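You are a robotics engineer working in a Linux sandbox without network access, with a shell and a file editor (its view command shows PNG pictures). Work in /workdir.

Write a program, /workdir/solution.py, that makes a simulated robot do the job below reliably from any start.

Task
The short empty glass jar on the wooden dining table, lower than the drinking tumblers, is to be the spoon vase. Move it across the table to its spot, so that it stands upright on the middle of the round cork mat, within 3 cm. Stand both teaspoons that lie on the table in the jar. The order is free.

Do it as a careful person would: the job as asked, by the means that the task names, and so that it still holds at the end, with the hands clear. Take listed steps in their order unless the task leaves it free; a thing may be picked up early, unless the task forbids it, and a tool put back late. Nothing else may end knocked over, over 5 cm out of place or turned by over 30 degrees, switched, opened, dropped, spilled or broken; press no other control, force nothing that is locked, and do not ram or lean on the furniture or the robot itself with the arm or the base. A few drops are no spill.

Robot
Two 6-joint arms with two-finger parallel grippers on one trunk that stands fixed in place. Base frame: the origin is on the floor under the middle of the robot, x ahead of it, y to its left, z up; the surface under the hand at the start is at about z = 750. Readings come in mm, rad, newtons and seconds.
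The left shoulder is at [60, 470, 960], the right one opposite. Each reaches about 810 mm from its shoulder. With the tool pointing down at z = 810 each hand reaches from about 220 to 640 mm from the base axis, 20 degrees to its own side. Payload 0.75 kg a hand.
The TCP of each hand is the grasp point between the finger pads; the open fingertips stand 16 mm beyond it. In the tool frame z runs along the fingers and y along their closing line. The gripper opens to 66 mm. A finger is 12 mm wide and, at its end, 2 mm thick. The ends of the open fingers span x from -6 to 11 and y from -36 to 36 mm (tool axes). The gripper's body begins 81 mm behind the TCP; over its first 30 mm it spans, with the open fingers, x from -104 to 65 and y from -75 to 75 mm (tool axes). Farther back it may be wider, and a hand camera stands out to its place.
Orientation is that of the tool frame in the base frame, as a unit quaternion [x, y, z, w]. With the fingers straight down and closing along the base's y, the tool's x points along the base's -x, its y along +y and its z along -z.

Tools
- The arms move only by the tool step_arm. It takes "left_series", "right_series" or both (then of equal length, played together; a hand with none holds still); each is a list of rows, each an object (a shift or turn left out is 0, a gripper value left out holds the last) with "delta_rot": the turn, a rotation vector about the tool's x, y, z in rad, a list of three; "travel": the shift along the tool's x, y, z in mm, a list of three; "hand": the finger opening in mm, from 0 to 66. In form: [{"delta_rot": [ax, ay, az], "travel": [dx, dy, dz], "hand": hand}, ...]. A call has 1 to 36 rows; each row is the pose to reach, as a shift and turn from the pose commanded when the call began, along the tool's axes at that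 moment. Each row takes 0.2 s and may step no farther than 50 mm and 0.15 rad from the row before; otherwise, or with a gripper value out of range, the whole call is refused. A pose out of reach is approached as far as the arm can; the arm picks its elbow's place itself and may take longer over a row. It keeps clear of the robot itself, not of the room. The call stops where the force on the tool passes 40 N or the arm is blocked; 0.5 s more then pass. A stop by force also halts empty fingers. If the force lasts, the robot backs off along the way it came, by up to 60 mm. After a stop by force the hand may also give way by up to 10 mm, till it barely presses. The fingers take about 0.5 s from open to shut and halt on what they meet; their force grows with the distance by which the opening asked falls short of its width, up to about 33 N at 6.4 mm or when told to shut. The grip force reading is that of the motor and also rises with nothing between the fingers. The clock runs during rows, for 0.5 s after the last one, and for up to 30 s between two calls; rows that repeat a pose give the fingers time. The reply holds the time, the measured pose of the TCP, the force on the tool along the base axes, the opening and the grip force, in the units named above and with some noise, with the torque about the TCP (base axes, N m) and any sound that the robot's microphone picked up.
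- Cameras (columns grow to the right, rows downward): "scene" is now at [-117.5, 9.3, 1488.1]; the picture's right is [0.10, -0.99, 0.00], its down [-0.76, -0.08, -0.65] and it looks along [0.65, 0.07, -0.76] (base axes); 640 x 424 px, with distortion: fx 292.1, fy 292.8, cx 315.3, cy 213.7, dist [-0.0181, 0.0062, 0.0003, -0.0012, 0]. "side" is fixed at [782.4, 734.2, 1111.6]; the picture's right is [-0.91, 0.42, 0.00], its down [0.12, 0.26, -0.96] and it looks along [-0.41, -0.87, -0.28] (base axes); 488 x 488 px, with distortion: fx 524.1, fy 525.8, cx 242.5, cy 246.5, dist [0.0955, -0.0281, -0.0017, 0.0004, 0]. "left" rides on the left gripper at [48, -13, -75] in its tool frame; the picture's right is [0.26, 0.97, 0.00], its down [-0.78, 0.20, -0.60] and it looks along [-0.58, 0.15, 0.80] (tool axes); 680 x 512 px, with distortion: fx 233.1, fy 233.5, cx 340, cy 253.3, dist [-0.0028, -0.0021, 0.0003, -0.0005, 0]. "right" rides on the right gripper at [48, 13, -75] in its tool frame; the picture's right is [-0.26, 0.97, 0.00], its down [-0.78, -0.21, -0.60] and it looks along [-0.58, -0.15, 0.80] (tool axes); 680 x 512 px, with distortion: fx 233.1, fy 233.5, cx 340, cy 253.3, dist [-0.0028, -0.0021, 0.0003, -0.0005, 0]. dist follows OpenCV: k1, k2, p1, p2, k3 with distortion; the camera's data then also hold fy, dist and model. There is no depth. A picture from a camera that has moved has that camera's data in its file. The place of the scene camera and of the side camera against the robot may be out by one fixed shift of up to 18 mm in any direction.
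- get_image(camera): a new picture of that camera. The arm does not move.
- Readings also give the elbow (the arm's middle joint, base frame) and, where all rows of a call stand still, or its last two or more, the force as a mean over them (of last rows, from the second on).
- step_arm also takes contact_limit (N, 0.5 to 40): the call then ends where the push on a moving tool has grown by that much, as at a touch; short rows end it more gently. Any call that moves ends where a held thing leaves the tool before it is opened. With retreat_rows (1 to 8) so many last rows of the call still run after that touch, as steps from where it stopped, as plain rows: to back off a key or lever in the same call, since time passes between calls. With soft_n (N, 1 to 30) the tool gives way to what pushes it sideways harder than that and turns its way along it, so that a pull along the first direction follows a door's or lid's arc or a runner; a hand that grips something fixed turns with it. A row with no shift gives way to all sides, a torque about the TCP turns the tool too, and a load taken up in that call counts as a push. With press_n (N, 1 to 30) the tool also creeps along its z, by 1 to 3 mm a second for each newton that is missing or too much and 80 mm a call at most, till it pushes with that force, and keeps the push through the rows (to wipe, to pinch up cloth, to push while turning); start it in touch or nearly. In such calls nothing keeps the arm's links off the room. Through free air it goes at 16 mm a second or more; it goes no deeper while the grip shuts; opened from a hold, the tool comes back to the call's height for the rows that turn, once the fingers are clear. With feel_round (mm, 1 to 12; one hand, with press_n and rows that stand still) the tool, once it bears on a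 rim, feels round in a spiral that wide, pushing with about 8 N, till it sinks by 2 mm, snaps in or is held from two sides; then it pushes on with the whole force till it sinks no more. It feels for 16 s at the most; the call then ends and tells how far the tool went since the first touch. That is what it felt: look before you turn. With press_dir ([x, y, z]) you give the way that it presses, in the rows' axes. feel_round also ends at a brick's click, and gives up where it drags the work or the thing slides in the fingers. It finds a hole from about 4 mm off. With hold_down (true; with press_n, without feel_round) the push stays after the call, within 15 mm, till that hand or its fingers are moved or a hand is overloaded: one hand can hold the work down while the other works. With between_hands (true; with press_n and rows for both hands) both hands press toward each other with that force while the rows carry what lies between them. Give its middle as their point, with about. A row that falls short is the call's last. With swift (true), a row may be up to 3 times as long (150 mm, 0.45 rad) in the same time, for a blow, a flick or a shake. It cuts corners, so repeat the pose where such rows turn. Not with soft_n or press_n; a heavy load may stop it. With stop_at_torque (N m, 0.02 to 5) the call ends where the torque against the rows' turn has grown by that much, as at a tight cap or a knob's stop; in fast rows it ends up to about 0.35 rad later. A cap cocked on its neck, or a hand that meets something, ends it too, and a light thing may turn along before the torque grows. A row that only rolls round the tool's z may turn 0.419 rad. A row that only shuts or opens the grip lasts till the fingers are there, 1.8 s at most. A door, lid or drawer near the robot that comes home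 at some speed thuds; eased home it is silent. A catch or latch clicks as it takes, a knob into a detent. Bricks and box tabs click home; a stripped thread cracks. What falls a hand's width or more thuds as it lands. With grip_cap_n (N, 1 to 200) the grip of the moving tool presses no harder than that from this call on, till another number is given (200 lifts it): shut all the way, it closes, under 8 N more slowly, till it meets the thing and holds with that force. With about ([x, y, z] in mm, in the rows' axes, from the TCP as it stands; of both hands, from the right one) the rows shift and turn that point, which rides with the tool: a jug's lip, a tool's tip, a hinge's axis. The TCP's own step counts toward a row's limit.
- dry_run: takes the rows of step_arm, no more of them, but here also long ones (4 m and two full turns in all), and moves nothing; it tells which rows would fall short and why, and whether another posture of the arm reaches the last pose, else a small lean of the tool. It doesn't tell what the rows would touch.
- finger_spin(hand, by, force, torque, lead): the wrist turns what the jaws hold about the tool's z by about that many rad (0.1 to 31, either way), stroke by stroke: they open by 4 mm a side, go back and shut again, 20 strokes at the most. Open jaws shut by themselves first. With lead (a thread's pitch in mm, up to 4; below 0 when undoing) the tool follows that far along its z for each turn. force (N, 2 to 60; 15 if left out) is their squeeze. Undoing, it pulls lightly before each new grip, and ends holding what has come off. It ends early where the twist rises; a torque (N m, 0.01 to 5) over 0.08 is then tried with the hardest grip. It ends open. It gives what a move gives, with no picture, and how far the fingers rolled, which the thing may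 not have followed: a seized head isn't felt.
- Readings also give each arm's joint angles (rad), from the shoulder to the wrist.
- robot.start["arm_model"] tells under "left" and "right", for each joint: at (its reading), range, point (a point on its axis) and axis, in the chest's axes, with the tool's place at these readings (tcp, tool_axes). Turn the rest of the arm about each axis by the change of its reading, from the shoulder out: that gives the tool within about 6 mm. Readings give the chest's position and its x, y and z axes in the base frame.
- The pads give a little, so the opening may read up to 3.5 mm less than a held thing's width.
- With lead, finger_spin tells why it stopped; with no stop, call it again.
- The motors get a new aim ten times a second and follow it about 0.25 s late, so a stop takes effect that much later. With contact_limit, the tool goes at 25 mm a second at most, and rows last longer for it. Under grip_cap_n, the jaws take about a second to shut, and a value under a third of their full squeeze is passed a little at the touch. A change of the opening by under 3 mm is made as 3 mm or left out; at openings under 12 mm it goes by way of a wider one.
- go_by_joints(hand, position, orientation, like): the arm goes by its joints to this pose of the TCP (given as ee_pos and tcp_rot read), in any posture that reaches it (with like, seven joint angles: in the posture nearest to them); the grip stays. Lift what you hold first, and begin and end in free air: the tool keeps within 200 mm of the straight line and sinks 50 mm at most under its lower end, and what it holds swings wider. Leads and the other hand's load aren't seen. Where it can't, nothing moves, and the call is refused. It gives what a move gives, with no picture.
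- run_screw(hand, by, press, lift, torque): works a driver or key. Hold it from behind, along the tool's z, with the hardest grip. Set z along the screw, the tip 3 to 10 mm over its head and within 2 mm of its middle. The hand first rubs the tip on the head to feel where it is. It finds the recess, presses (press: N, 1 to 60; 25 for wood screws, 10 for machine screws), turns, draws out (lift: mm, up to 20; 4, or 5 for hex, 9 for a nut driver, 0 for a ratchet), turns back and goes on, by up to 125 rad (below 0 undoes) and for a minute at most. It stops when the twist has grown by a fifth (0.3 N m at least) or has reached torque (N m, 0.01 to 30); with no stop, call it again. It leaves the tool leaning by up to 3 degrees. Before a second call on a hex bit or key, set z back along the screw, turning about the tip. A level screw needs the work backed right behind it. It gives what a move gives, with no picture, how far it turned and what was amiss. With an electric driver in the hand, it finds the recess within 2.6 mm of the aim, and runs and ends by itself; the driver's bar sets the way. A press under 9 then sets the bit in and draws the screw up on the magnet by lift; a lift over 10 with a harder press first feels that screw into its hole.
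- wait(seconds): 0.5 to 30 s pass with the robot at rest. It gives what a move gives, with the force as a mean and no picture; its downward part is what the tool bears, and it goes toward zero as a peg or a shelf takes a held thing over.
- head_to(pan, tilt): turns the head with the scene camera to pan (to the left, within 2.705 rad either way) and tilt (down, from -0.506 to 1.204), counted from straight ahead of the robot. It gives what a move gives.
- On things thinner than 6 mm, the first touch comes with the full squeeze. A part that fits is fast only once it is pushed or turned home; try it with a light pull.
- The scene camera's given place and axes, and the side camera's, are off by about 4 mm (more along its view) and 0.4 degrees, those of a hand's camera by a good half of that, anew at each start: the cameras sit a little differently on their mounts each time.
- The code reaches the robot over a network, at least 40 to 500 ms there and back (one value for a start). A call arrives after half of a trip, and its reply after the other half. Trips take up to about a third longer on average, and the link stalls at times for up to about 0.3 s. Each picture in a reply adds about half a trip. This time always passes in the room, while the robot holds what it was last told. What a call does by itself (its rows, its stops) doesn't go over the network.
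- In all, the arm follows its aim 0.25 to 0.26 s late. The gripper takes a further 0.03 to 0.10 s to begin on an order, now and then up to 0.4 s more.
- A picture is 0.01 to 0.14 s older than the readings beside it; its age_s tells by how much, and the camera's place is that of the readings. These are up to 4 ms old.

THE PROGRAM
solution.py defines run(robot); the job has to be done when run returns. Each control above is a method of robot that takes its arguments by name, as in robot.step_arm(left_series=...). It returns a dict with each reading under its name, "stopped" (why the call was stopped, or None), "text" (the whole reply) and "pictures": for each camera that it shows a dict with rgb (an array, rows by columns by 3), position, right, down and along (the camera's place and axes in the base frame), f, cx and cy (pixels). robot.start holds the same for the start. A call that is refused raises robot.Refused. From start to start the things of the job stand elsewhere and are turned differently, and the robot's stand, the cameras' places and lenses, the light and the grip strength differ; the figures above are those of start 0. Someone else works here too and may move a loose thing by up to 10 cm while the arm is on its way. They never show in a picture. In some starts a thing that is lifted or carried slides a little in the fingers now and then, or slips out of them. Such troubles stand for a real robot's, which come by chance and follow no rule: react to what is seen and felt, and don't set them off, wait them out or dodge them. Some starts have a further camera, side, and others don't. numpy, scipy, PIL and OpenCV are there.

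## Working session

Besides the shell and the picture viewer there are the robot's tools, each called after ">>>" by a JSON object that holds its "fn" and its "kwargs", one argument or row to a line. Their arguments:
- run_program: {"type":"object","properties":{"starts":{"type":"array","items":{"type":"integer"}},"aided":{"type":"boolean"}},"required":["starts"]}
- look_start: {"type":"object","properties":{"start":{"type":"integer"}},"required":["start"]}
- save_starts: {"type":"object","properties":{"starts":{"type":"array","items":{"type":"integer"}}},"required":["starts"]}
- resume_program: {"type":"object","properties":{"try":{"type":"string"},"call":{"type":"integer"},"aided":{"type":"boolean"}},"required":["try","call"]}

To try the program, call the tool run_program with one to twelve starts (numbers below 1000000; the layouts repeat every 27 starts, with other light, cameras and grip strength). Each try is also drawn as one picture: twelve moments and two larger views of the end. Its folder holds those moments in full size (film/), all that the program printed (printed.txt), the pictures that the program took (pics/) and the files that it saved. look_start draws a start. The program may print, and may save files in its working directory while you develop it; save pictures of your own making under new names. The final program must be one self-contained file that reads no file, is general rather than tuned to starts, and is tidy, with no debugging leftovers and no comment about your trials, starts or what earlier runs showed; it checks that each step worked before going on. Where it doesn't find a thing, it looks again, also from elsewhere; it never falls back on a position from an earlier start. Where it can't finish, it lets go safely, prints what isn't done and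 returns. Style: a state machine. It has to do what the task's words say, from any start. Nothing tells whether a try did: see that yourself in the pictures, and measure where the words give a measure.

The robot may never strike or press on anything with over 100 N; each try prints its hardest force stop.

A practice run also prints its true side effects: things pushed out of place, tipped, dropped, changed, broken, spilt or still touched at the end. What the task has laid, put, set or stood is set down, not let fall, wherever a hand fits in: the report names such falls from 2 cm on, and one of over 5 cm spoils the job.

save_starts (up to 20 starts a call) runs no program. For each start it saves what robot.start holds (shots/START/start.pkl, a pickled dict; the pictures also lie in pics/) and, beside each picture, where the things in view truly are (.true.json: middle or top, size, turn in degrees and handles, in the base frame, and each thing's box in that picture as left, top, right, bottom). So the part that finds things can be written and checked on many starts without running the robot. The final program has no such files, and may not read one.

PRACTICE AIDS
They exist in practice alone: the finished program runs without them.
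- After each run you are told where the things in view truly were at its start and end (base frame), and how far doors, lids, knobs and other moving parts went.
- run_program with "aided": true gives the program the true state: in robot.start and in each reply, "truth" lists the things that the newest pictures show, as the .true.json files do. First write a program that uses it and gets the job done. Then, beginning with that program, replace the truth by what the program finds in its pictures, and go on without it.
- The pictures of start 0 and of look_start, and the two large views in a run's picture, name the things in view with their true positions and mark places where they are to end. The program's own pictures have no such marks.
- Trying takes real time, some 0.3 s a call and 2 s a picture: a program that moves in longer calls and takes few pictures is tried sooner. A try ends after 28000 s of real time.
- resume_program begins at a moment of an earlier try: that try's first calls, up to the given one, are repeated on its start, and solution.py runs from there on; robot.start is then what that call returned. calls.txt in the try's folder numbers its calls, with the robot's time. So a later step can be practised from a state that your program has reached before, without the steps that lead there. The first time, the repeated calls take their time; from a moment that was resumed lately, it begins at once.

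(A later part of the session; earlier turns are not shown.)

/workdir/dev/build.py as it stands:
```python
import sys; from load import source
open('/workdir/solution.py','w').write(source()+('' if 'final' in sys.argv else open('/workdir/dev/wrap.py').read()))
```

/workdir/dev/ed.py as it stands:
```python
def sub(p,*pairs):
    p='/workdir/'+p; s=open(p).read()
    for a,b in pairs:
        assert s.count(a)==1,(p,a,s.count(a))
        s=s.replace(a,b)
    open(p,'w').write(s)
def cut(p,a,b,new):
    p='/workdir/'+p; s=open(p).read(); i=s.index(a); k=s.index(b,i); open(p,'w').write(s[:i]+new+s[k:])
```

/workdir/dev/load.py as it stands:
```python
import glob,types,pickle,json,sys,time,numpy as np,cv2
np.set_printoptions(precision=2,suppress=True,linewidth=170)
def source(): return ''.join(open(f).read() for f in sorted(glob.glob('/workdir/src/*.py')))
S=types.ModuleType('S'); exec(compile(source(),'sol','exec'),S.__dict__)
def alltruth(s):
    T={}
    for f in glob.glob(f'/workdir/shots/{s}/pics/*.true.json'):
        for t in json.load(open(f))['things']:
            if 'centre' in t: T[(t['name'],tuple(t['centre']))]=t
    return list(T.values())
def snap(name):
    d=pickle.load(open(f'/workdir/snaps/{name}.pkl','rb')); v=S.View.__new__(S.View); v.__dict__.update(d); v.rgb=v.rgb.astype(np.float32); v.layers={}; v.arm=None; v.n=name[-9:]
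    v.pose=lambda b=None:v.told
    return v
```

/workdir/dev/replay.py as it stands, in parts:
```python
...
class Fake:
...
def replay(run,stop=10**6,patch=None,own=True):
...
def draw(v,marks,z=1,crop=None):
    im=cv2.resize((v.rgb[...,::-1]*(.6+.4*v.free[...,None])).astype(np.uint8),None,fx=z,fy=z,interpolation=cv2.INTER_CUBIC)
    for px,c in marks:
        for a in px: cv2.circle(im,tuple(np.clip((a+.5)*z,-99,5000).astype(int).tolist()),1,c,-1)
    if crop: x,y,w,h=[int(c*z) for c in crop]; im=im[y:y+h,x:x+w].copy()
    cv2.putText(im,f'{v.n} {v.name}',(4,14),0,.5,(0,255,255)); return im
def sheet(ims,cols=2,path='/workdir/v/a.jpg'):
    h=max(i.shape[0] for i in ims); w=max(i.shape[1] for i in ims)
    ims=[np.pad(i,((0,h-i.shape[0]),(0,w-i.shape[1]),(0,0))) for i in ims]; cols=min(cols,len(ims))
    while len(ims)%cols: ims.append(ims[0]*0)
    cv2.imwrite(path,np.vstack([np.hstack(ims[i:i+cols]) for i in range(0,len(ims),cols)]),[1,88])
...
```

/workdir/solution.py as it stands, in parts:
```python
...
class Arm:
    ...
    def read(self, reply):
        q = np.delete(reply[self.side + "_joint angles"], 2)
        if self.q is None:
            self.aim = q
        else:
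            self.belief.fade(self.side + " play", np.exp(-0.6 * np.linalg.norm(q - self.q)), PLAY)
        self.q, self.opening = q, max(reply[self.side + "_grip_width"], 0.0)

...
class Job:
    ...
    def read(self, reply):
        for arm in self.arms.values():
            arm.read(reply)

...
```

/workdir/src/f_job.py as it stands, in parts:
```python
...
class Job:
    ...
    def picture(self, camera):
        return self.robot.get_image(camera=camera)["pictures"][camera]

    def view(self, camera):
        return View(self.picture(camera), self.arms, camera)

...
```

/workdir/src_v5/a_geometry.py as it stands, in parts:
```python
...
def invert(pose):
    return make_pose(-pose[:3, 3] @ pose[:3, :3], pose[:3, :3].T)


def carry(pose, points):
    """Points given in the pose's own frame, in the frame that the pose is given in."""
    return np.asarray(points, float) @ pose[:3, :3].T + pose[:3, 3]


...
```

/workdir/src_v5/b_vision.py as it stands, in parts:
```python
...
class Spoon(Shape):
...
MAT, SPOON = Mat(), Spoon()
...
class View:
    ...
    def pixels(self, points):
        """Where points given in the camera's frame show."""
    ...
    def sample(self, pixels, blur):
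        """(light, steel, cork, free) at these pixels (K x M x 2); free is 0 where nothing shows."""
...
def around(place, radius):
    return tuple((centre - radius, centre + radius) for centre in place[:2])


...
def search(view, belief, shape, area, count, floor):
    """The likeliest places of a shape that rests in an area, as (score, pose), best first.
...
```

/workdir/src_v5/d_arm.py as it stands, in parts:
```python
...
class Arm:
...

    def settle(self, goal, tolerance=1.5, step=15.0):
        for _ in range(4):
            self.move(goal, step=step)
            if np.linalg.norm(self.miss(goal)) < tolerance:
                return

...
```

```bash
cd /workdir && ls runs/022_start119/pics/*.png | xargs -n1 basename | tr '\n' ' '; python3 - <<'E'
import glob,cv2,numpy as np,json,os
fs=sorted(glob.glob('/workdir/runs/022_start119/pics/*.png'))
calls=[l.split() for l in open('/workdir/runs/022_start119/calls.txt') if 'get_image' in l]
fs=[f for f in fs if not os.path.basename(f).startswith('000')]
print(len(fs),len(calls))
m={int(c[0]):f for c,f in zip(calls,fs)}
ims=[]
for n in (105,109,112,114,119,122):
    im=cv2.imread(m[n]); cv2.putText(im,f'{n} '+os.path.basename(m[n]),(4,16),0,.6,(0,255,255),2)
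    ims.append(np.pad(im,((0,512-im.shape[0]),(0,680-im.shape[1]),(0,0))))
cv2.imwrite('/workdir/v/a.jpg',np.vstack([np.hstack(ims[i:i+2]) for i in (0,2,4)]))
E
```

```text
000_left.png 000_right.png 000_scene.png 000_side.png 008_scene.png 011_left.png 013_left.png 016_left.png 021_right.png 023_right.png 026_right.png 029_scene.png 033_right.png 036_right.png 039_right.png 041_right.png 053_left.png 063_left.png 068_scene.png 073_right.png 077_scene.png 082_right.png 086_scene.png 091_left.png 094_left.png 097_left.png 108_right.png 110_right.png 111_scene.png 113_right.png 114_scene.png 124_left.png 126_right.png 129_scene.png 130_scene.png 135_right.png 138_scene.png 140_right.png 146_right.png 149_scene.png 151_right.png 157_right.png 160_scene.png 162_right.png 168_right.png 171_right.png 173_right.png 184_left.png 186_left.png 187_scene.png 190_left.png 191_scene.png 193_left.png 194_scene.png 197_left.png 198_scene.png 207_left.png 209_right.png 212_scene.png 213_scene.png 216_right.png 221_right.png 223_right.png 226_right.png 239_left.png 249_left.png 253_scene.png 255_right.png 258_right.png 262_left.png 265_right.png 268_right.png 272_left.png 69 69
```

View /workdir/v/a.jpg

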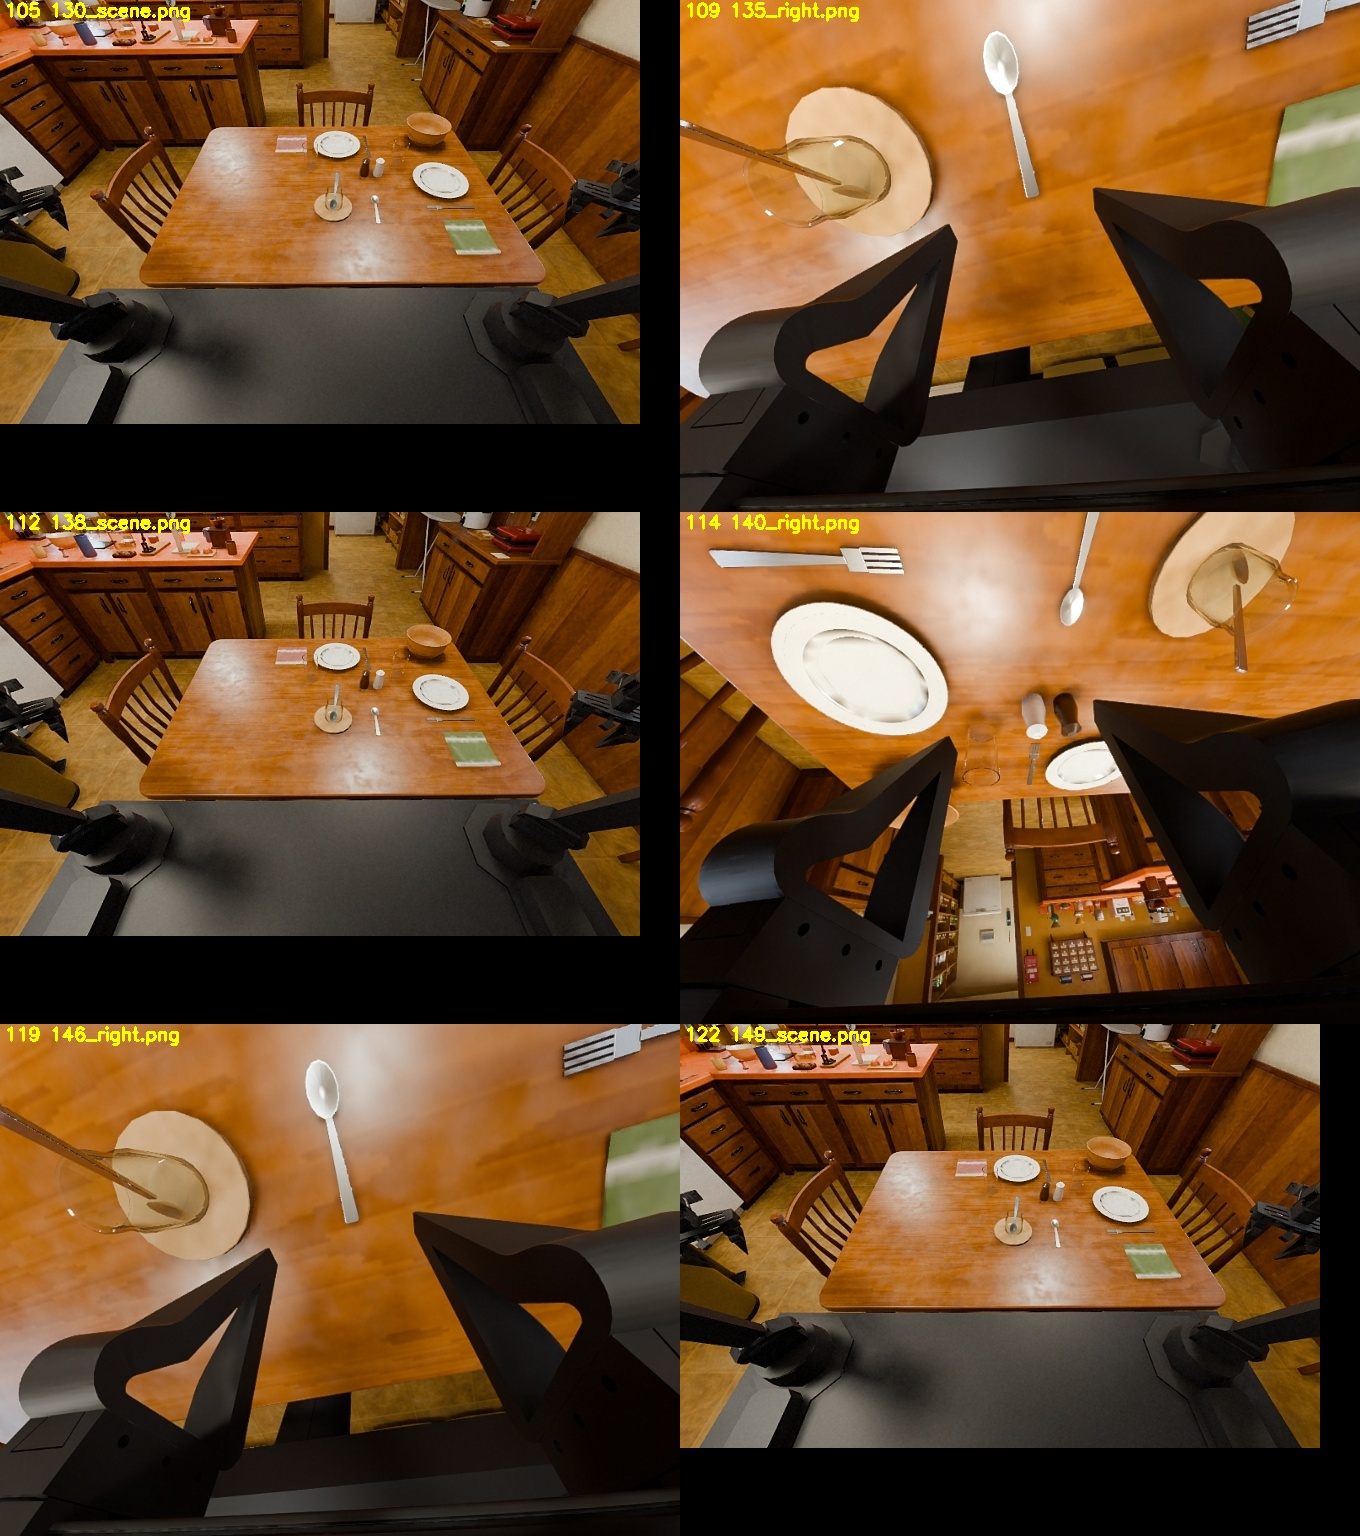

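```bash
cd /workdir && python3 - <<'E'
import sys; sys.path.insert(0,'dev')
from ed import sub
sub('src/d_arm.py',('def settle(self, goal, tolerance=1.5, step=15.0):','def settle(self, goal, tolerance, step=15.0):'))
E
python3 dev/build.py
```

```text
(no output)
```

>>> {"fn": "run_program", "kwargs": {
  "starts": [119,109,115],
  "aided": true
}}

```text
start 119: the program ran to its end; ended at 465 s after 204 calls; force stops 0; side effects: none; picture: runs/023_start119/film.png
truly, at the start (base frame, mm): empty jelly jar middle [634.0, -338.0, 794.0], turned 57.0 degrees; cork trivet middle [551.0, -61.0, 756.0], turned -116.0 degrees; teaspoon middle [562.0, 213.0, 753.0], turned -19.0 degrees; teaspoon middle [542.0, -231.0, 753.0], turned -2.0 degrees; napkin middle [410.0, -550.0, 752.0], its own corners [[486.0, -627.0, 751.0], [487.0, -620.0, 752.0], [481.0, -622.0, 753.0], [480.0, -623.0, 754.0]], 26% lying open
truly, at the end (base frame, mm): empty jelly jar middle [553.0, -62.0, 806.0], turned 68.0 degrees; cork trivet middle [551.0, -61.0, 756.0], turned -116.0 degrees; teaspoon middle [559.0, -69.0, 828.0], turned 141.0 degrees; window stand middle [3260.0, 2500.0, 390.0], turned 0.0 degrees; teaspoon middle [542.0, -231.0, 753.0], turned -2.0 degrees; pepper shaker middle [753.0, -210.0, 792.0], turned 90.0 degrees; salt shaker middle [753.0, -270.0, 792.0], turned 90.0 degrees; fork middle [550.0, -530.0, 752.0], turned 90.0 degrees; tumbler middle [830.0, -370.0, 808.0], turned 90.0 degrees; napkin middle [410.0, -550.0, 752.0], its own corners [[486.0, -627.0, 751.0], [487.0, -620.0, 752.0], [481.0, -622.0, 753.0], [480.0, -623.0, 754.0]], 26% lying open; supper plate middle [700.0, -530.0, 761.0], turned 90.0 degrees; tumbler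 middle [810.0, 30.0, 808.0], turned 90.0 degrees
Setback: the right arm stopped in row 4 (right hand): the held thing left the tool; the commanded pose is now the measured one.
Setback: the fingers do not get round the jar's neck.
Setback: the spoon does not show where it was.
Setback: the spoon does not show where it was.
Setback: the spoon does not show where it was.
Setback: the spoon does not show where it was.
Setback: the spoon does not show where it was.
Setback: the spoon does not show where it was.
Setback: the spoon does not show where it was.
Not done: 1 of the 2 teaspoons seen standing in the jar.

start 109: the program ran to its end; ended at 416 s after 174 calls; force stops 0; side effects: none; picture: runs/023_start109/film.png
truly, at the start (base frame, mm): empty jelly jar middle [661.0, -281.0, 794.0], turned -63.0 degrees; cork trivet middle [598.0, -49.0, 756.0], turned -17.0 degrees; teaspoon middle [607.0, 146.0, 753.0], turned -89.0 degrees; window stand middle [3310.0, 2500.0, 390.0], turned 0.0 degrees; teaspoon middle [464.0, -160.0, 753.0], turned 88.0 degrees; napkin middle [460.0, -550.0, 752.0], its own corners [[536.0, -627.0, 751.0], [537.0, -620.0, 752.0], [531.0, -622.0, 753.0], [530.0, -623.0, 754.0]], 26% lying open
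truly, at the end (base frame, mm): empty jelly jar middle [599.0, -50.0, 806.0], turned -70.0 degrees; cork trivet middle [598.0, -49.0, 756.0], turned -17.0 degrees; teaspoon middle [610.0, -52.0, 830.0], turned 133.0 degrees; teaspoon middle [604.0, -50.0, 831.0], turned 168.0 degrees; napkin middle [460.0, -550.0, 752.0], its own corners [[536.0, -627.0, 751.0], [537.0, -620.0, 752.0], [531.0, -622.0, 753.0], [530.0, -623.0, 754.0]], 26% lying open
Setback: the jar does not show where it was.
Setback: the spoon has moved.
The jar is on the mat. Both teaspoons were stood in it and none lies on the table, but only one handle can be made out.

start 115: the program ran to its end; ended at 265 s after 125 calls; force stops 0; side effects: none; picture: runs/023_start115/film.png
truly, at the start (base frame, mm): empty jelly jar middle [566.0, -284.0, 794.0], turned -95.0 degrees; cork trivet middle [483.0, 113.0, 756.0], turned 101.0 degrees; teaspoon middle [467.0, 323.0, 753.0], turned -92.0 degrees; window stand middle [3360.0, 2600.0, 390.0], turned 0.0 degrees; teaspoon middle [471.0, -163.0, 753.0], turned -17.0 degrees; salt shaker middle [613.0, -170.0, 792.0], turned 90.0 degrees; pepper shaker middle [613.0, -110.0, 792.0], turned 90.0 degrees
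truly, at the end (base frame, mm): empty jelly jar middle [484.0, 115.0, 806.0], turned -106.0 degrees; cork trivet middle [483.0, 113.0, 756.0], turned 101.0 degrees; teaspoon middle [493.0, 110.0, 829.0], turned 126.0 degrees; teaspoon middle [486.0, 123.0, 830.0], turned -136.0 degrees; napkin middle [510.0, -450.0, 752.0], its own corners [[586.0, -527.0, 751.0], [587.0, -520.0, 752.0], [581.0, -522.0, 753.0], [580.0, -523.0, 754.0]], 26% lying open
The jar is on the mat, and both teaspoons stand in it.
```

```bash
cd /workdir && grep -E "STATE (seek|approach)_spoon|SETBACK|search .* spoon|track .* spoon|plan the spoon|bars" runs/023_start119/log.txt | cut -c1-170; grep -B8 "get round" runs/023_start119/log.txt | cut -c1-150; sed -n '/def runs_on/,/^def search/p' src/b_vision.py
```

```text
  80.2 #36 SETBACK the right arm stopped in row 4 (right hand): the held thing left the tool; the commanded pose is now the measured one
 114.2 #60 SETBACK the fingers do not get round the jar's neck
 188.4 #103 STATE seek_spoon
 188.4 #103   search scene spoon 0.80@552,208 0.53@332,-553 0.52@436,-553
 188.4 #103   track scene spoon True q1.00 v1.00  at [551.5 207.8 753.5] err [-10.5  -5.2   0.5] yaw -1.1 
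 188.4 #103 STATE approach_spoon
 188.4 #103   plan the spoon left cost 7.5 [-52, 4, 0, 6] [  28   34   64    1   77 -168]
 202.6 #107   search left spoon 0.73@557,210 0.31@605,200 0.22@500,237
 202.6 #107   track left spoon True q0.97 v1.00  at [554.4 208.8 753.4] err [-7.6 -4.2  0.4] yaw -1.8 
 202.6 #107   plan the spoon left cost 6.9 [-52, 4, 0, 6] [  28   35   63    0   77 -169]
 207.6 #110   track left spoon True q1.00 v0.64  at [555.1 208.9 753.4] err [-6.9 -4.1  0.4] yaw -1.9 
 212.3 #115   track left spoon True q1.00 v0.61  at [555.5 208.8 753.4] err [-6.5 -4.2  0.4] yaw -1.8 
 270.6 #145   bars 1.00 0.85 1.00 [ 30. -32. 125.] 0.30 0.04 0.29 [-16.  37. 134.] 0.21 0.10 0.03 [ 36. -11. 135.] true [[559.0, -69.0, 828.0], [542.0, -231.0, 753.0]]
 270.6 #146 STATE seek_spoon
 270.6 #146   search scene spoon 0.80@533,-236 0.54@329,-551
 270.6 #146   track scene spoon True q1.00 v1.00  at [ 531.7 -235.8  753.5] err [-10.3  -4.8   0.5] yaw -1.1 
 270.6 #146 STATE approach_spoon
 270.6 #146   plan the spoon right cost 4.9 [-52, 0, 0, 0] [  27   33   65    2   78 -148]
 285.6 #150   search right spoon 0.26@558,-237 0.23@621,-252
 285.6 #150 SETBACK the spoon does not show where it was
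 295.2 #153 STATE seek_spoon
 295.2 #153   search scene spoon 0.80@532,-235 0.54@330,-550
 295.2 #153   track scene spoon True q1.00 v1.00  at [ 531.6 -235.6  753.5] err [-10.4  -4.6   0.5] yaw -1.0 
 295.2 #153 STATE approach_spoon
 295.2 #153   plan the spoon right cost 4.9 [-52, 0, 0, 0] [  27   33   65    2   78 -148]
 309.1 #157   search right spoon 0.25@559,-238 0.24@473,-123 0.22@622,-267
 309.1 #157 SETBACK the spoon does not show where it was
 318.8 #160 STATE seek_spoon
 318.8 #160   search scene spoon 0.81@532,-235 0.53@434,-550
 318.8 #160   track scene spoon True q1.00 v1.00  at [ 531.5 -235.5  753.5] err [-10.5  -4.5   0.5] yaw -1.0 
 318.8 #160 STATE approach_spoon
 318.8 #160   plan the spoon right cost 5.4 [-52, 4, 0, 0] [  28   28   74    0   71 -145]
 332.5 #164   search right spoon 0.21@473,-121 0.20@622,-266 0.19@482,-205
 332.5 #164 SETBACK the spoon does not show where it was
 342.2 #167 STATE seek_spoon
 342.2 #167   search scene spoon 0.54@329,-550
 342.2 #167   track scene spoon False q0.36 v1.00  at [ 531.4 -235.4  753.5] err [-10.6  -4.4   0.5] yaw -1.1 
 349.4 #169   search right spoon 0.66@530,-237 0.32@556,-238 0.27@779,-214
 349.4 #169   track right spoon True q1.00 v0.64  at [ 531.4 -235.5  753.5] err [-10.6  -4.5   0.5] yaw -0.9 
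 354.6 #170 STATE approach_spoon
 354.6 #170   plan the spoon right cost 5.7 [-52, 4, 0, 0] [  28   28   74    0   71 -146]
 365.6 #174   search right spoon 0.24@488,-114 0.20@494,-137 0.19@621,-264
 365.6 #174 SETBACK the spoon does not show where it was
 375.3 #177 STATE seek_spoon
 375.3 #177   search scene spoon 0.81@532,-235 0.54@329,-550
 375.3 #177   track scene spoon False q0.42 v1.00  at [ 531.3 -235.4  753.5] err [-10.7  -4.4   0.5] yaw -0.9 
 382.4 #179   search right spoon 0.68@531,-237 0.32@559,-238 0.28@779,-215
 382.4 #179   track right spoon True q1.00 v0.64  at [ 531.3 -235.5  753.5] err [-10.7  -4.5   0.5] yaw -0.9 
 387.6 #180 STATE approach_spoon
 387.6 #180   plan the spoon right cost 5.4 [-52, 4, 0, 0] [  28   28   74    0   71 -146]
 398.4 #184   search right spoon 0.24@486,-111 0.19@621,-264
 398.4 #184 SETBACK the spoon does not show where it was
 408.0 #187 STATE seek_spoon
 408.0 #187   search scene spoon 0.54@329,-550
 408.0 #187   track scene spoon False q0.36 v1.00  at [ 531.3 -235.4  753.5] err [-10.7  -4.4   0.5] yaw -0.9 
 415.3 #189   search right spoon 0.65@531,-237 0.30@559,-238 0.28@782,-210
 415.3 #189   track right spoon True q1.00 v0.64  at [ 531.2 -235.5  753.5] err [-10.8  -4.5   0.5] yaw -0.8 
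 420.3 #190 STATE approach_spoon
 420.3 #190   plan the spoon right cost 5.3 [-52, 4, 0, 0] [  28   28   74    0   71 -146]
 430.9 #194   search right spoon 0.24@473,-107 0.22@560,-238 0.18@459,-334
 430.9 #194 SETBACK the spoon does not show where it was
 440.6 #197 STATE seek_spoon
 440.6 #197   search scene spoon 0.80@532,-235 0.55@329,-550
 440.6 #197   track scene spoon False q0.39 v1.00  at [ 531.2 -235.4  753.5] err [-10.8  -4.4   0.5] yaw -0.8 
 448.2 #199   search right spoon 0.60@530,-237 0.38@792,-221 0.28@626,-483
 448.2 #199   track right spoon True q1.00 v0.56  at [ 531.1 -235.4  753.5] err [-10.9  -4.4   0.5] yaw -0.8 
 453.7 #200 STATE approach_spoon
 453.7 #200   plan the spoon right cost 6.7 [-52, 8, 0, 0] [  30   24   82   -2   64 -143]
 464.5 #204   search right spoon 0.24@487,-112 0.20@482,-204
 464.5 #204 SETBACK the spoon does not show where it was
 105.8 #53   track right jar True q0.91 v1.00  at [ 616.3 -344.5  794.1] err [-12.7  -4.5   0.1] 
 107.5 #54     move r [ 613 -347  859] miss [-1.8  0.2 -1.7] rot0.4 lag [ -4 -15   7   2   6  -3] w66.0
 108.5 #55     move r [ 614 -347  860] miss [-2.3 -0.2 -2.1] rot0.5 lag [ -3 -15  -6  -5   4   6] w66.0
 109.5 #56     move r [ 612 -347  858] miss [-1.  -0.3 -0.1] rot0.2 lag [  3 -13 -10  -4  -3   1] w66.0
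 110.9 #57     move r [ 619 -344  847] miss [-3.3 -0.7 -4.2] rot0.3 lag [ -1 -12  -5 -19  16  15] w66.0
 112.0 #58     move r [ 619 -343  844] miss [-3.2 -2.  -1.3] rot1.1 lag [ -1 -10  -7   1   0  -3] w66.0
 113.0 #59     move r [ 617 -345  854] miss [ -1.5   0.1 -10.8] rot1.1 lag [-1 22 -6 -6 -3  2] w66.0
 114.2 #60     move r [ 618 -344  854] miss [ -2.3  -0.7 -11.1] rot1.1 lag [ -1 -13   9 -12  -1   7] w66.0
 114.2 #60 SETBACK the fingers do not get round the jar's neck
def runs_on(view, pose):
    """Whether a piece of cutlery, at this pose in the camera's frame, is longer than a spoon."""
    probes = [[(x, y, Spoon.HANDLE_Z) for y in (-20, -3, 0, 3, 20)] for x in (-88, 88)]
    _, steel, _, free = np.moveaxis(view.sample(view.pixels(carry(pose, probes)), 0.7), -1, 0)
    ridge = steel[:, 1:-1].max(1) - np.maximum(steel[:, 0], steel[:, -1])
    return bool(np.any(ridge * free.min(1) > 1.5 * SPOON.clear_edge))


def search(view, belief, shape, area, count, floor):
```

```bash
cd /workdir && cat > dev/t_runs.py <<'E'
from replay import *
np.set_printoptions(precision=2,suppress=True,linewidth=170)
M,j,V,K=replay('023_start119',168)
np.set_printoptions(precision=2,suppress=True,linewidth=170)
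ims=[]
for n in (150,164,167,160):
    v=V[n]; b=v.belief0
    old=M.runs_on; M.runs_on=lambda *a:False
    s,p=M.search(v,b,M.SPOON,M.around(np.array([531,-235]),30),1,M.bare_table)[0]; M.runs_on=old
    pose=M.invert(v.pose(b))@p
    print(n,v.name,'%.2f'%s,p[:2,3],old(v,pose))
    pr=[[(x,y,3) for y in (-20,-3,0,3,20)] for x in (-88,-82,-77,77,82,88)]
    px=v.pixels(M.carry(pose,pr)); print(v.sample(px,0.7)[...,1])
    c=px.reshape(-1,2).mean(0); h=130 if v.arm else 32; z=260/h
    ims.append(draw(v,[(px.reshape(-1,2),(255,0,0))],z,(max(c[0]-h,0),max(c[1]-h,0),2*h,2*h)))
sheet(ims,2)
E
timeout 560 python3 dev/t_runs.py | grep -v Setback
```

```text
150 right 0.81 [ 530. -234.] True
[[-1.03 -0.88 -0.84 -0.86 -1.02]
 [-1.06 -0.86 -0.85 -0.87 -1.09]
 [-1.18 -0.95 -0.95 -0.95 -1.15]
 [ 0.15  0.02 -0.01 -0.04 -0.25]
 [ 0.21  0.05  0.01 -0.01 -0.2 ]
 [ 0.26  0.04  0.   -0.03 -0.17]]
164 right 0.81 [ 530. -234.] True
[[-0.94 -0.78 -0.75 -0.78 -0.96]
 [-0.99 -0.78 -0.76 -0.78 -1.01]
 [-1.11 -0.89 -0.88 -0.88 -1.09]
 [ 0.31  0.13  0.1   0.08 -0.12]
 [ 0.34  0.14  0.1   0.07 -0.09]
 [ 0.36  0.09  0.05  0.02 -0.08]]
167 scene 0.80 [ 532. -235.] True
[[-0.05  0.02  0.03  0.04  0.05]
 [-0.1   0.01  0.02  0.03  0.  ]
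 [-0.14  0.06  0.1   0.12 -0.04]
 [-0.38  0.15  0.1  -0.01 -0.44]
 [-0.42 -0.12 -0.16 -0.21 -0.45]
 [-0.47 -0.3  -0.31 -0.33 -0.46]]
160 scene 0.81 [ 532. -235.] True
[[-0.05  0.03  0.03  0.03  0.06]
 [-0.08  0.02  0.02  0.02  0.  ]
 [-0.11  0.07  0.1   0.11 -0.04]
 [-0.4   0.14  0.09 -0.01 -0.44]
 [-0.43 -0.14 -0.16 -0.22 -0.45]
 [-0.46 -0.31 -0.31 -0.33 -0.46]]
```

View /workdir/v/a.jpg

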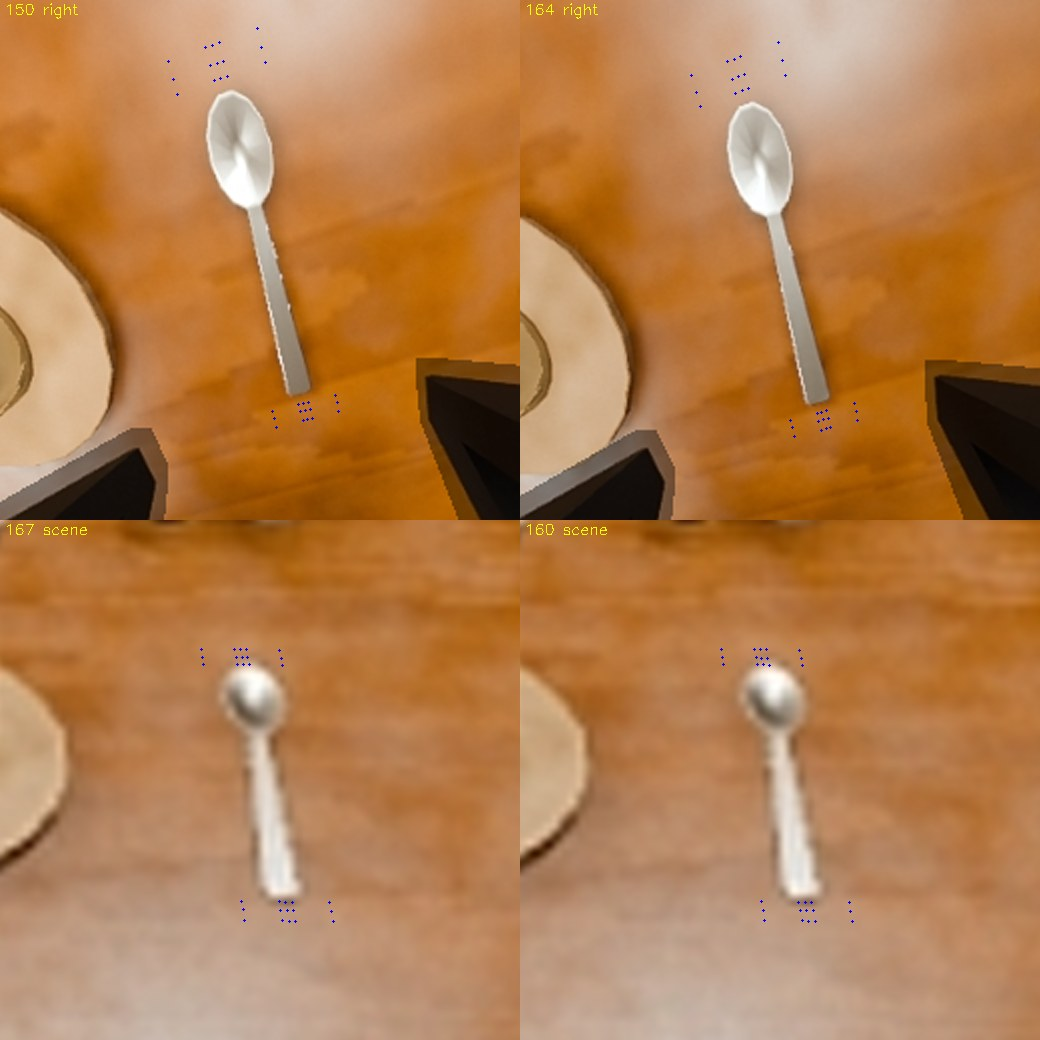

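```bash
cd /workdir && mkdir -p dev/ro && cat > dev/mk_ro.py <<'E'
from replay import *
import sys as _s
run=sys.argv[1]; out=[]
def patch(M):
    old=M.runs_on
    def f(view,pose):
        fr=_s._getframe(1).f_locals
        xs=(-96,-88,-60,-45,-30,-15,40,50,60,88,96)
        pr=[[(x,y,3) for y in (-20,-3,0,3,20)] for x in xs]
        smp=view.sample(view.pixels(M.carry(pose,pr)),0.7)
        r=old(view,pose)
        out.append(dict(run=run,n=len(M._L),cam=view.name,score=float(fr['fine'].max()),pose=fr['best'].copy(),smp=smp,veto=r,
                        truth={k:[t['centre'] for t in v] for k,v in M._TRUTH.items()}))
        return r
    M.runs_on=f
try: replay(run,patch=patch)
finally: pickle.dump(out,open(f'/workdir/dev/ro/{run}.pkl','wb'))
E
(ls runs | grep -E "^02[013]_" | timeout 570 xargs -P2 -n1 python3 dev/mk_ro.py >/dev/null 2>dev/ro/err.txt); ls dev/ro | wc -l; tail -3 dev/ro/err.txt
```

```text
4
xargs: python3: terminated by signal 9
```

```bash
cd /workdir && python3 - <<'E'
s=open('dev/mk_ro.py').read()
s=s.replace("try: replay(run,patch=patch)\n","""M=types.ModuleType('M'); exec(compile(open(f'/workdir/runs/{run}/solution.py').read(),'sol','exec'),M.__dict__); patch(M)
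start,L=pickle.load(open(f'/workdir/runs/{run}/log.pkl','rb'))
try: M.run(Fake(start,L,10**6),save=False)
except Stop: pass
""")
open('dev/mk_ro.py','w').write(s)
E
free -m | head -2; (ls runs | grep -E "^02[013]_" | timeout 570 xargs -P2 -n1 python3 dev/mk_ro.py >/dev/null 2>dev/ro/err.txt); ls dev/ro | wc -l; tail -3 dev/ro/err.txt
```

```text
               total        used        free      shared  buff/cache   available
Mem:            3984         333        3669          13         205        3651
24
```

```bash
cd /workdir && cat > dev/t_ro.py <<'E'
import pickle,glob,numpy as np
np.set_printoptions(precision=2,suppress=True,linewidth=170)
D=[d for f in glob.glob('dev/ro/*.pkl') for d in pickle.load(open(f,'rb'))]
rows=[]
for d in D:
    if d['score']<0.42: continue
    p=d['pose'][:3,3]; T=d['truth']
    kind='other'
    for k,r in (('napkin',130),('fork',60),('teaspoon',22)):
        if any(np.linalg.norm((p-c)[:2])<r and c[2]<770 for c in map(np.array,T.get(k,[]))): kind=k
    st,fr=d['smp'][...,1],d['smp'][...,3]
    ridge=(st[:,1:-1].max(1)-np.maximum(st[:,0],st[:,-1]))*fr.min(1)
    own=np.median(ridge[2:6]); own_max=ridge[2:9].max(); beyond=max(ridge[1],ridge[-2])
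    rows.append((kind,d['cam']=='scene',d['score'],own,beyond,d['veto'],p[:2],d['run'],d['n'],own_max))
for kind in ('teaspoon','fork','napkin','other'):
  for sc in (True,False):
    R=[r for r in rows if r[0]==kind and r[1]==sc]
    if not R: continue
    A=np.array([(r[2],r[3],r[4],r[4]/max(r[3],.01)) for r in R])
    print(kind,'scene' if sc else 'hand',len(R),'vetoed',sum(r[5] for r in R))
    for i,nm in enumerate(('score','own','beyond','ratio')): print('    ',nm,np.percentile(A[:,i],[0,5,25,50,75,95,100]))
print([ (r[7][4:],r[8],r[1],round(r[2],2),round(float(r[3]),2),round(float(r[4]),2),r[6].round().tolist()) for r in rows if r[0] in('other','fork') and r[2]>0.55][:40])
E
python3 dev/t_ro.py
```

```text
teaspoon scene 83 vetoed 3
     score [0.49 0.59 0.75 0.79 0.81 0.83 0.84]
     own [0.35 0.49 0.57 0.74 0.81 0.92 0.94]
     beyond [-0.11 -0.09 -0.02  0.    0.06  0.15  0.16]
     ratio [-0.2  -0.13 -0.04  0.01  0.09  0.19  0.21]
teaspoon hand 65 vetoed 7
     score [0.6  0.64 0.73 0.77 0.79 0.86 0.87]
     own [0.   0.08 0.65 0.95 1.09 1.2  1.34]
     beyond [-0.09 -0.03  0.    0.    0.    0.19  0.22]
     ratio [-0.09 -0.03  0.    0.    0.    0.17  0.19]
fork scene 171 vetoed 171
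     score [0.44 0.53 0.56 0.57 0.58 0.62 0.63]
     own [0.25 0.45 0.54 0.62 0.69 0.81 0.89]
     beyond [0.33 0.42 0.56 0.63 0.7  0.84 0.91]
     ratio [0.51 0.78 0.94 1.05 1.13 1.31 1.97]
fork hand 2 vetoed 2
     score [0.44 0.45 0.48 0.51 0.54 0.57 0.58]
     own [1.27 1.27 1.28 1.28 1.29 1.29 1.29]
     beyond [1.14 1.14 1.15 1.16 1.17 1.18 1.18]
     ratio [0.89 0.89 0.9  0.9  0.91 0.91 0.91]
napkin scene 156 vetoed 1
     score [0.42 0.46 0.47 0.49 0.51 0.53 0.55]
     own [0.35 0.37 0.4  0.41 0.43 0.52 0.54]
     beyond [-0.05 -0.03 -0.01  0.    0.04  0.08  0.16]
     ratio [-0.1  -0.07 -0.03  0.01  0.1   0.19  0.45]
other scene 70 vetoed 28
     score [0.42 0.43 0.47 0.51 0.58 0.65 0.72]
     own [-0.02  0.05  0.17  0.34  0.56  0.97  0.99]
     beyond [-0.18 -0.11 -0.    0.08  0.27  1.25  1.51]
     ratio [-1.87 -0.9  -0.02  0.24  1.02  4.66 12.54]
[('start64', 111, True, 0.61, 0.8, 0.82, [552.0, -594.0]), ('start64', 111, True, 0.57, 0.75, 0.79, [553.0, -554.0]), ('start64', 149, True, 0.62, 0.82, 0.85, [552.0, -593.0]), ('start64', 149, True, 0.57, 0.76, 0.83, [552.0, -554.0]), ('start64', 196, True, 0.62, 0.83, 0.86, [552.0, -591.0]), ('start64', 196, True, 0.57, 0.75, 0.82, [552.0, -551.0]), ('start64', 223, True, 0.62, 0.83, 0.86, [552.0, -591.0]), ('start64', 223, True, 0.57, 0.76, 0.81, [552.0, -551.0]), ('start64', 250, True, 0.63, 0.84, 0.86, [552.0, -591.0]), ('start64', 250, True, 0.57, 0.76, 0.81, [552.0, -551.0]), ('start64', 277, True, 0.63, 0.83, 0.86, [552.0, -591.0]), ('start64', 277, True, 0.57, 0.76, 0.81, [552.0, -551.0]), ('start64', 304, True, 0.63, 0.83, 0.85, [552.0, -591.0]), ('start64', 304, True, 0.56, 0.75, 0.81, [552.0, -549.0]), ('start37', 52, True, 0.58, 0.45, 0.6, [556.0, -594.0]), ('start37', 52, True, 0.55, 0.43, 0.52, [555.0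, -557.0]), ('start37', 91, True, 0.58, 0.44, 0.63, [556.0, -594.0]), ('start37', 91, True, 0.55, 0.42, 0.51, [555.0, -557.0]), ('start37', 105, True, 0.59, 0.45, 0.62, [555.0, -591.0]), ('start37', 105, True, 0.57, 0.44, 0.51, [554.0, -555.0]), ('start37', 140, True, 0.58, 0.45, 0.61, [555.0, -590.0]), ('start37', 140, True, 0.57, 0.44, 0.5, [554.0, -554.0]), ('start71', 53, True, 0.61, 0.59, 0.64, [598.0, -593.0]), ('start71', 53, True, 0.56, 0.53, 0.46, [597.0, -549.0]), ('start71', 89, True, 0.6, 0.56, 0.65, [598.0, -594.0]), ('start71', 89, True, 0.57, 0.56, 0.58, [639.0, -55.0]), ('start71', 89, True, 0.56, 0.55, 0.59, [598.0, -556.0]), ('start71', 124, True, 0.61, 0.57, 0.77, [597.0, -592.0]), ('start71', 124, True, 0.56, 0.55, 0.64, [597.0, -554.0]), ('start77', 51, True, 0.61, 0.71, 0.73, [491.0, -548.0]), ('start77', 51, True, 0.58, 0.71, 0.7, [492.0, -508.0]), ('start77', 86, True, 0.61, 0.7, 0.8, [491.0, -546.0]), ('start77', 86, True, 0.58, 0.72, 0.75, [491.0, -507.0]), ('start77', 123, True, 0.61, 0.69, 0.8, [490.0, -547.0]), ('start77', 123, True, 0.58, 0.72, 0.69, [491.0, -508.0]), ('start52', 53, True, 0.57, 0.63, 0.59, [545.0, -599.0]), ('start52', 53, True, 0.58, 0.62, 0.62, [546.0, -559.0]), ('start52', 90, True, 0.64, 0.68, -0.02, [572.0, -66.0]), ('start52', 90, True, 0.57, 0.64, 0.59, [544.0, -599.0]), ('start52', 90, True, 0.58, 0.62, 0.6, [545.0, -561.0])]
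```

```bash
cd /workdir && python3 - <<'E'
import sys; sys.path.insert(0,'dev')
from ed import sub
sub('src/b_vision.py',('''    probes = [[(x, y, Spoon.HANDLE_Z) for y in (-20, -3, 0, 3, 20)] for x in (-88, 88)]
''','''    beyond, handle = (-88, 88), (-60, -45, -30, -15)
    probes = [[(x, y, Spoon.HANDLE_Z) for y in (-20, -3, 0, 3, 20)] for x in beyond + handle]
'''),('''    ridge = steel[:, 1:-1].max(1) - np.maximum(steel[:, 0], steel[:, -1])
    return bool(np.any(ridge * free.min(1) > 1.5 * SPOON.clear_edge))
''','''    ridge = (steel[:, 1:-1].max(1) - np.maximum(steel[:, 0], steel[:, -1])) * free.min(1)
    return ridge[:2].max() > max(2 * SPOON.clear_edge, 0.36 * np.median(ridge[2:]))
'''))
E
cat >> dev/t_ro.py <<'E'
print('new rule')
for kind in ('teaspoon','fork','napkin','other'):
    R=[r for r in rows if r[0]==kind]; print(kind,len(R),'vetoed',sum(r[4]>max(.2,.36*r[3]) for r in R))
print([ (r[7][4:],r[8],r[1],round(r[2],2),r[6].round().tolist()) for r in rows if r[0]=='other' and r[2]>0.5 and not r[4]>max(.2,.36*r[3])])
print([ (r[7][4:],r[8],r[1],round(r[2],2),r[6].round().tolist()) for r in rows if r[0]=='teaspoon' and r[2]<0.66])
E
python3 dev/t_ro.py | sed -n '/new rule/,$p'
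```

```text
new rule
teaspoon 148 vetoed 0
fork 173 vetoed 173
napkin 156 vetoed 0
other 70 vetoed 18
[('start44', 90, True, 0.51, [640.0, -29.0]), ('start44', 182, True, 0.54, [641.0, -75.0]), ('start37', 140, True, 0.51, [538.0, -125.0]), ('start71', 124, True, 0.53, [662.0, -59.0]), ('start52', 90, True, 0.64, [572.0, -66.0]), ('start34', 159, True, 0.6, [599.0, 121.0]), ('start109', 114, True, 0.53, [754.0, -64.0]), ('start78', 106, True, 0.7, [566.0, -67.0]), ('start78', 145, True, 0.56, [569.0, -66.0]), ('start70', 89, True, 0.55, [532.0, 21.0]), ('start79', 87, True, 0.55, [569.0, -77.0]), ('start38', 149, True, 0.62, [681.0, -96.0]), ('start51', 128, True, 0.51, [581.0, -63.0]), ('start69', 101, True, 0.51, [597.0, 34.0]), ('start69', 142, True, 0.51, [594.0, -4.0]), ('start76', 122, True, 0.63, [480.0, -61.0]), ('start119', 146, True, 0.64, [670.0, -96.0]), ('start119', 153, True, 0.64, [670.0, -96.0]), ('start119', 160, True, 0.64, [672.0, -96.0]), ('start119', 167, True, 0.62, [670.0, -96.0]), ('start119', 177, True, 0.62, [672.0, -97.0]), ('start119', 187, True, 0.64, [669.0, -96.0]), ('start119', 197, True, 0.61, [673.0, -97.0]), ('start61', 91, True, 0.72, [594.0, 117.0]), ('start61', 127, True, 0.6, [595.0, 120.0])]
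[('start64', 114, False, 0.64, [524.0, 111.0]), ('start71', 53, True, 0.64, [476.0, -209.0]), ('start52', 53, True, 0.49, [369.0, -211.0]), ('start52', 90, True, 0.5, [369.0, -212.0]), ('start70', 54, True, 0.59, [464.0, -173.0]), ('start70', 89, True, 0.6, [464.0, -173.0]), ('start79', 51, True, 0.56, [369.0, -210.0]), ('start79', 87, True, 0.56, [369.0, -211.0]), ('start115', 93, False, 0.63, [472.0, -161.0]), ('start119', 189, False, 0.65, [531.0, -237.0]), ('start119', 199, False, 0.6, [530.0, -237.0]), ('start61', 94, False, 0.63, [473.0, -161.0])]
```

```bash
cd /workdir && sed -n '118,146p' runs/022_start109/calls.txt | cut -c1-60 | tr '\n' ';'; python3 - <<'E'
import glob,cv2,numpy as np,json,os
d='/workdir/runs/022_start109'
fs=[f for f in sorted(glob.glob(d+'/pics/*.png')) if not os.path.basename(f).startswith('000')]
calls=[int(l.split()[0]) for l in open(d+'/calls.txt') if 'get_image' in l]
m=dict(zip(calls,fs)); before=[n for n in calls if n<139][-3:]; after=[n for n in calls if n>139][:3]
ims=[]
for n in before+after:
    im=cv2.imread(m[n]); cv2.putText(im,f'{n} '+os.path.basename(m[n]),(4,16),0,.6,(0,255,255),2)
    ims.append(np.pad(im,((0,512-im.shape[0]),(0,680-im.shape[1]),(0,0))))
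cv2.imwrite('/workdir/v/a.jpg',cv2.resize(np.vstack([np.hstack(ims[i:i+3]) for i in (0,3)]),None,fx=.75,fy=.75,interpolation=cv2.INTER_AREA))
E
```

```text
118 256.3 s get_image;119 256.8 s get_image;120 266.2 s step_arm;121 267.5 s step_arm;122 267.8 s get_image;123 270.8 s step_arm;124 273.0 s step_arm;125 274.2 s step_arm;126 274.5 s get_image;127 276.3 s step_arm;128 277.5 s step_arm;129 278.7 s step_arm;130 279.0 s get_image;131 280.6 s step_arm;132 281.7 s step_arm;133 282.9 s step_arm;134 284.1 s step_arm;135 285.3 s step_arm;136 286.4 s step_arm;137 287.6 s step_arm;138 289.1 s step_arm;139 290.9 s wait;140 292.5 s step_arm;141 294.1 s step_arm;142 296.3 s step_arm;143 301.7 s step_arm;144 302.0 s get_image;145 311.3 s step_arm;146 312.8 s step_arm;
```

View /workdir/v/a.jpg

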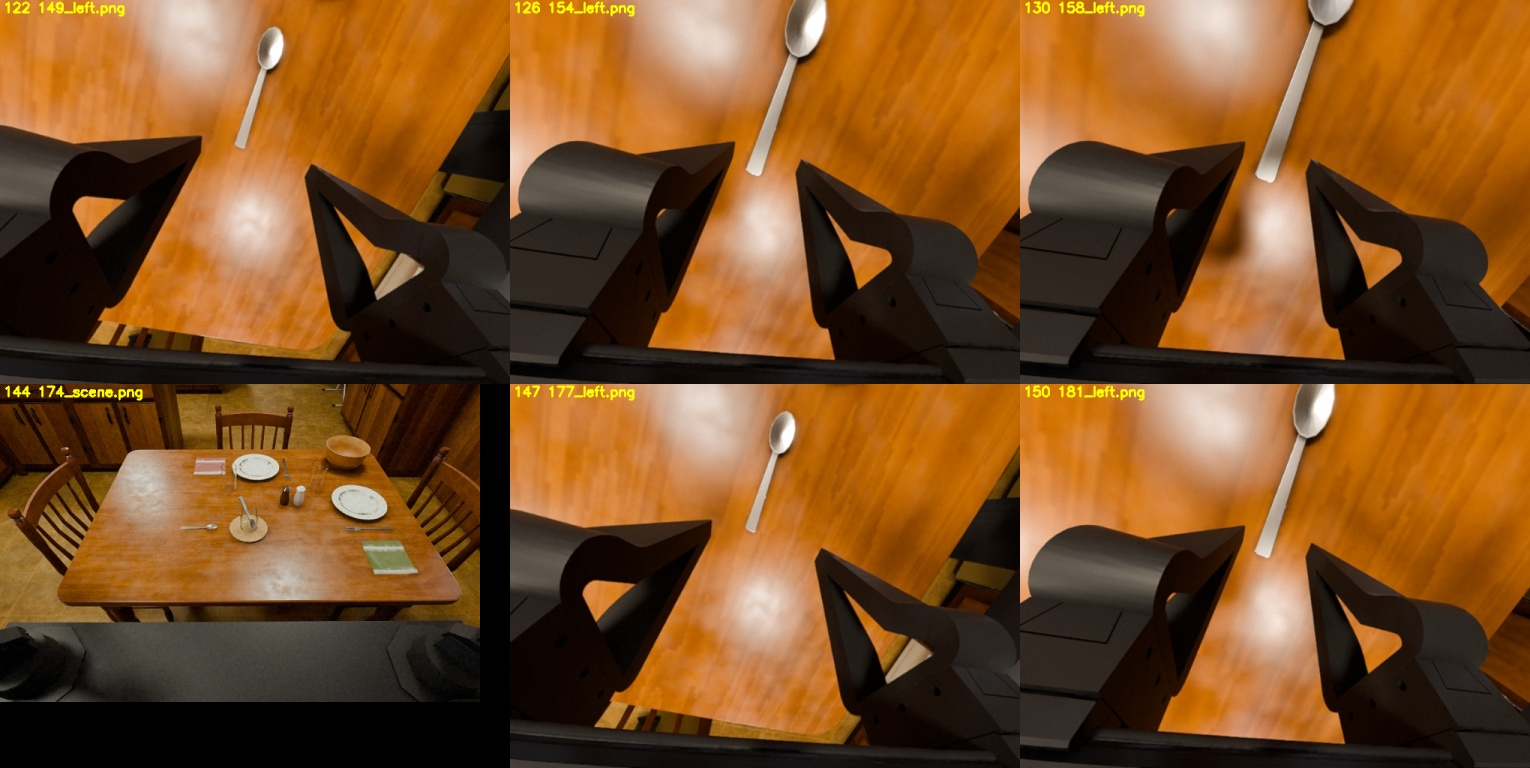

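```bash
cd /workdir && python3 dev/build.py
```

```text
(no output)
```

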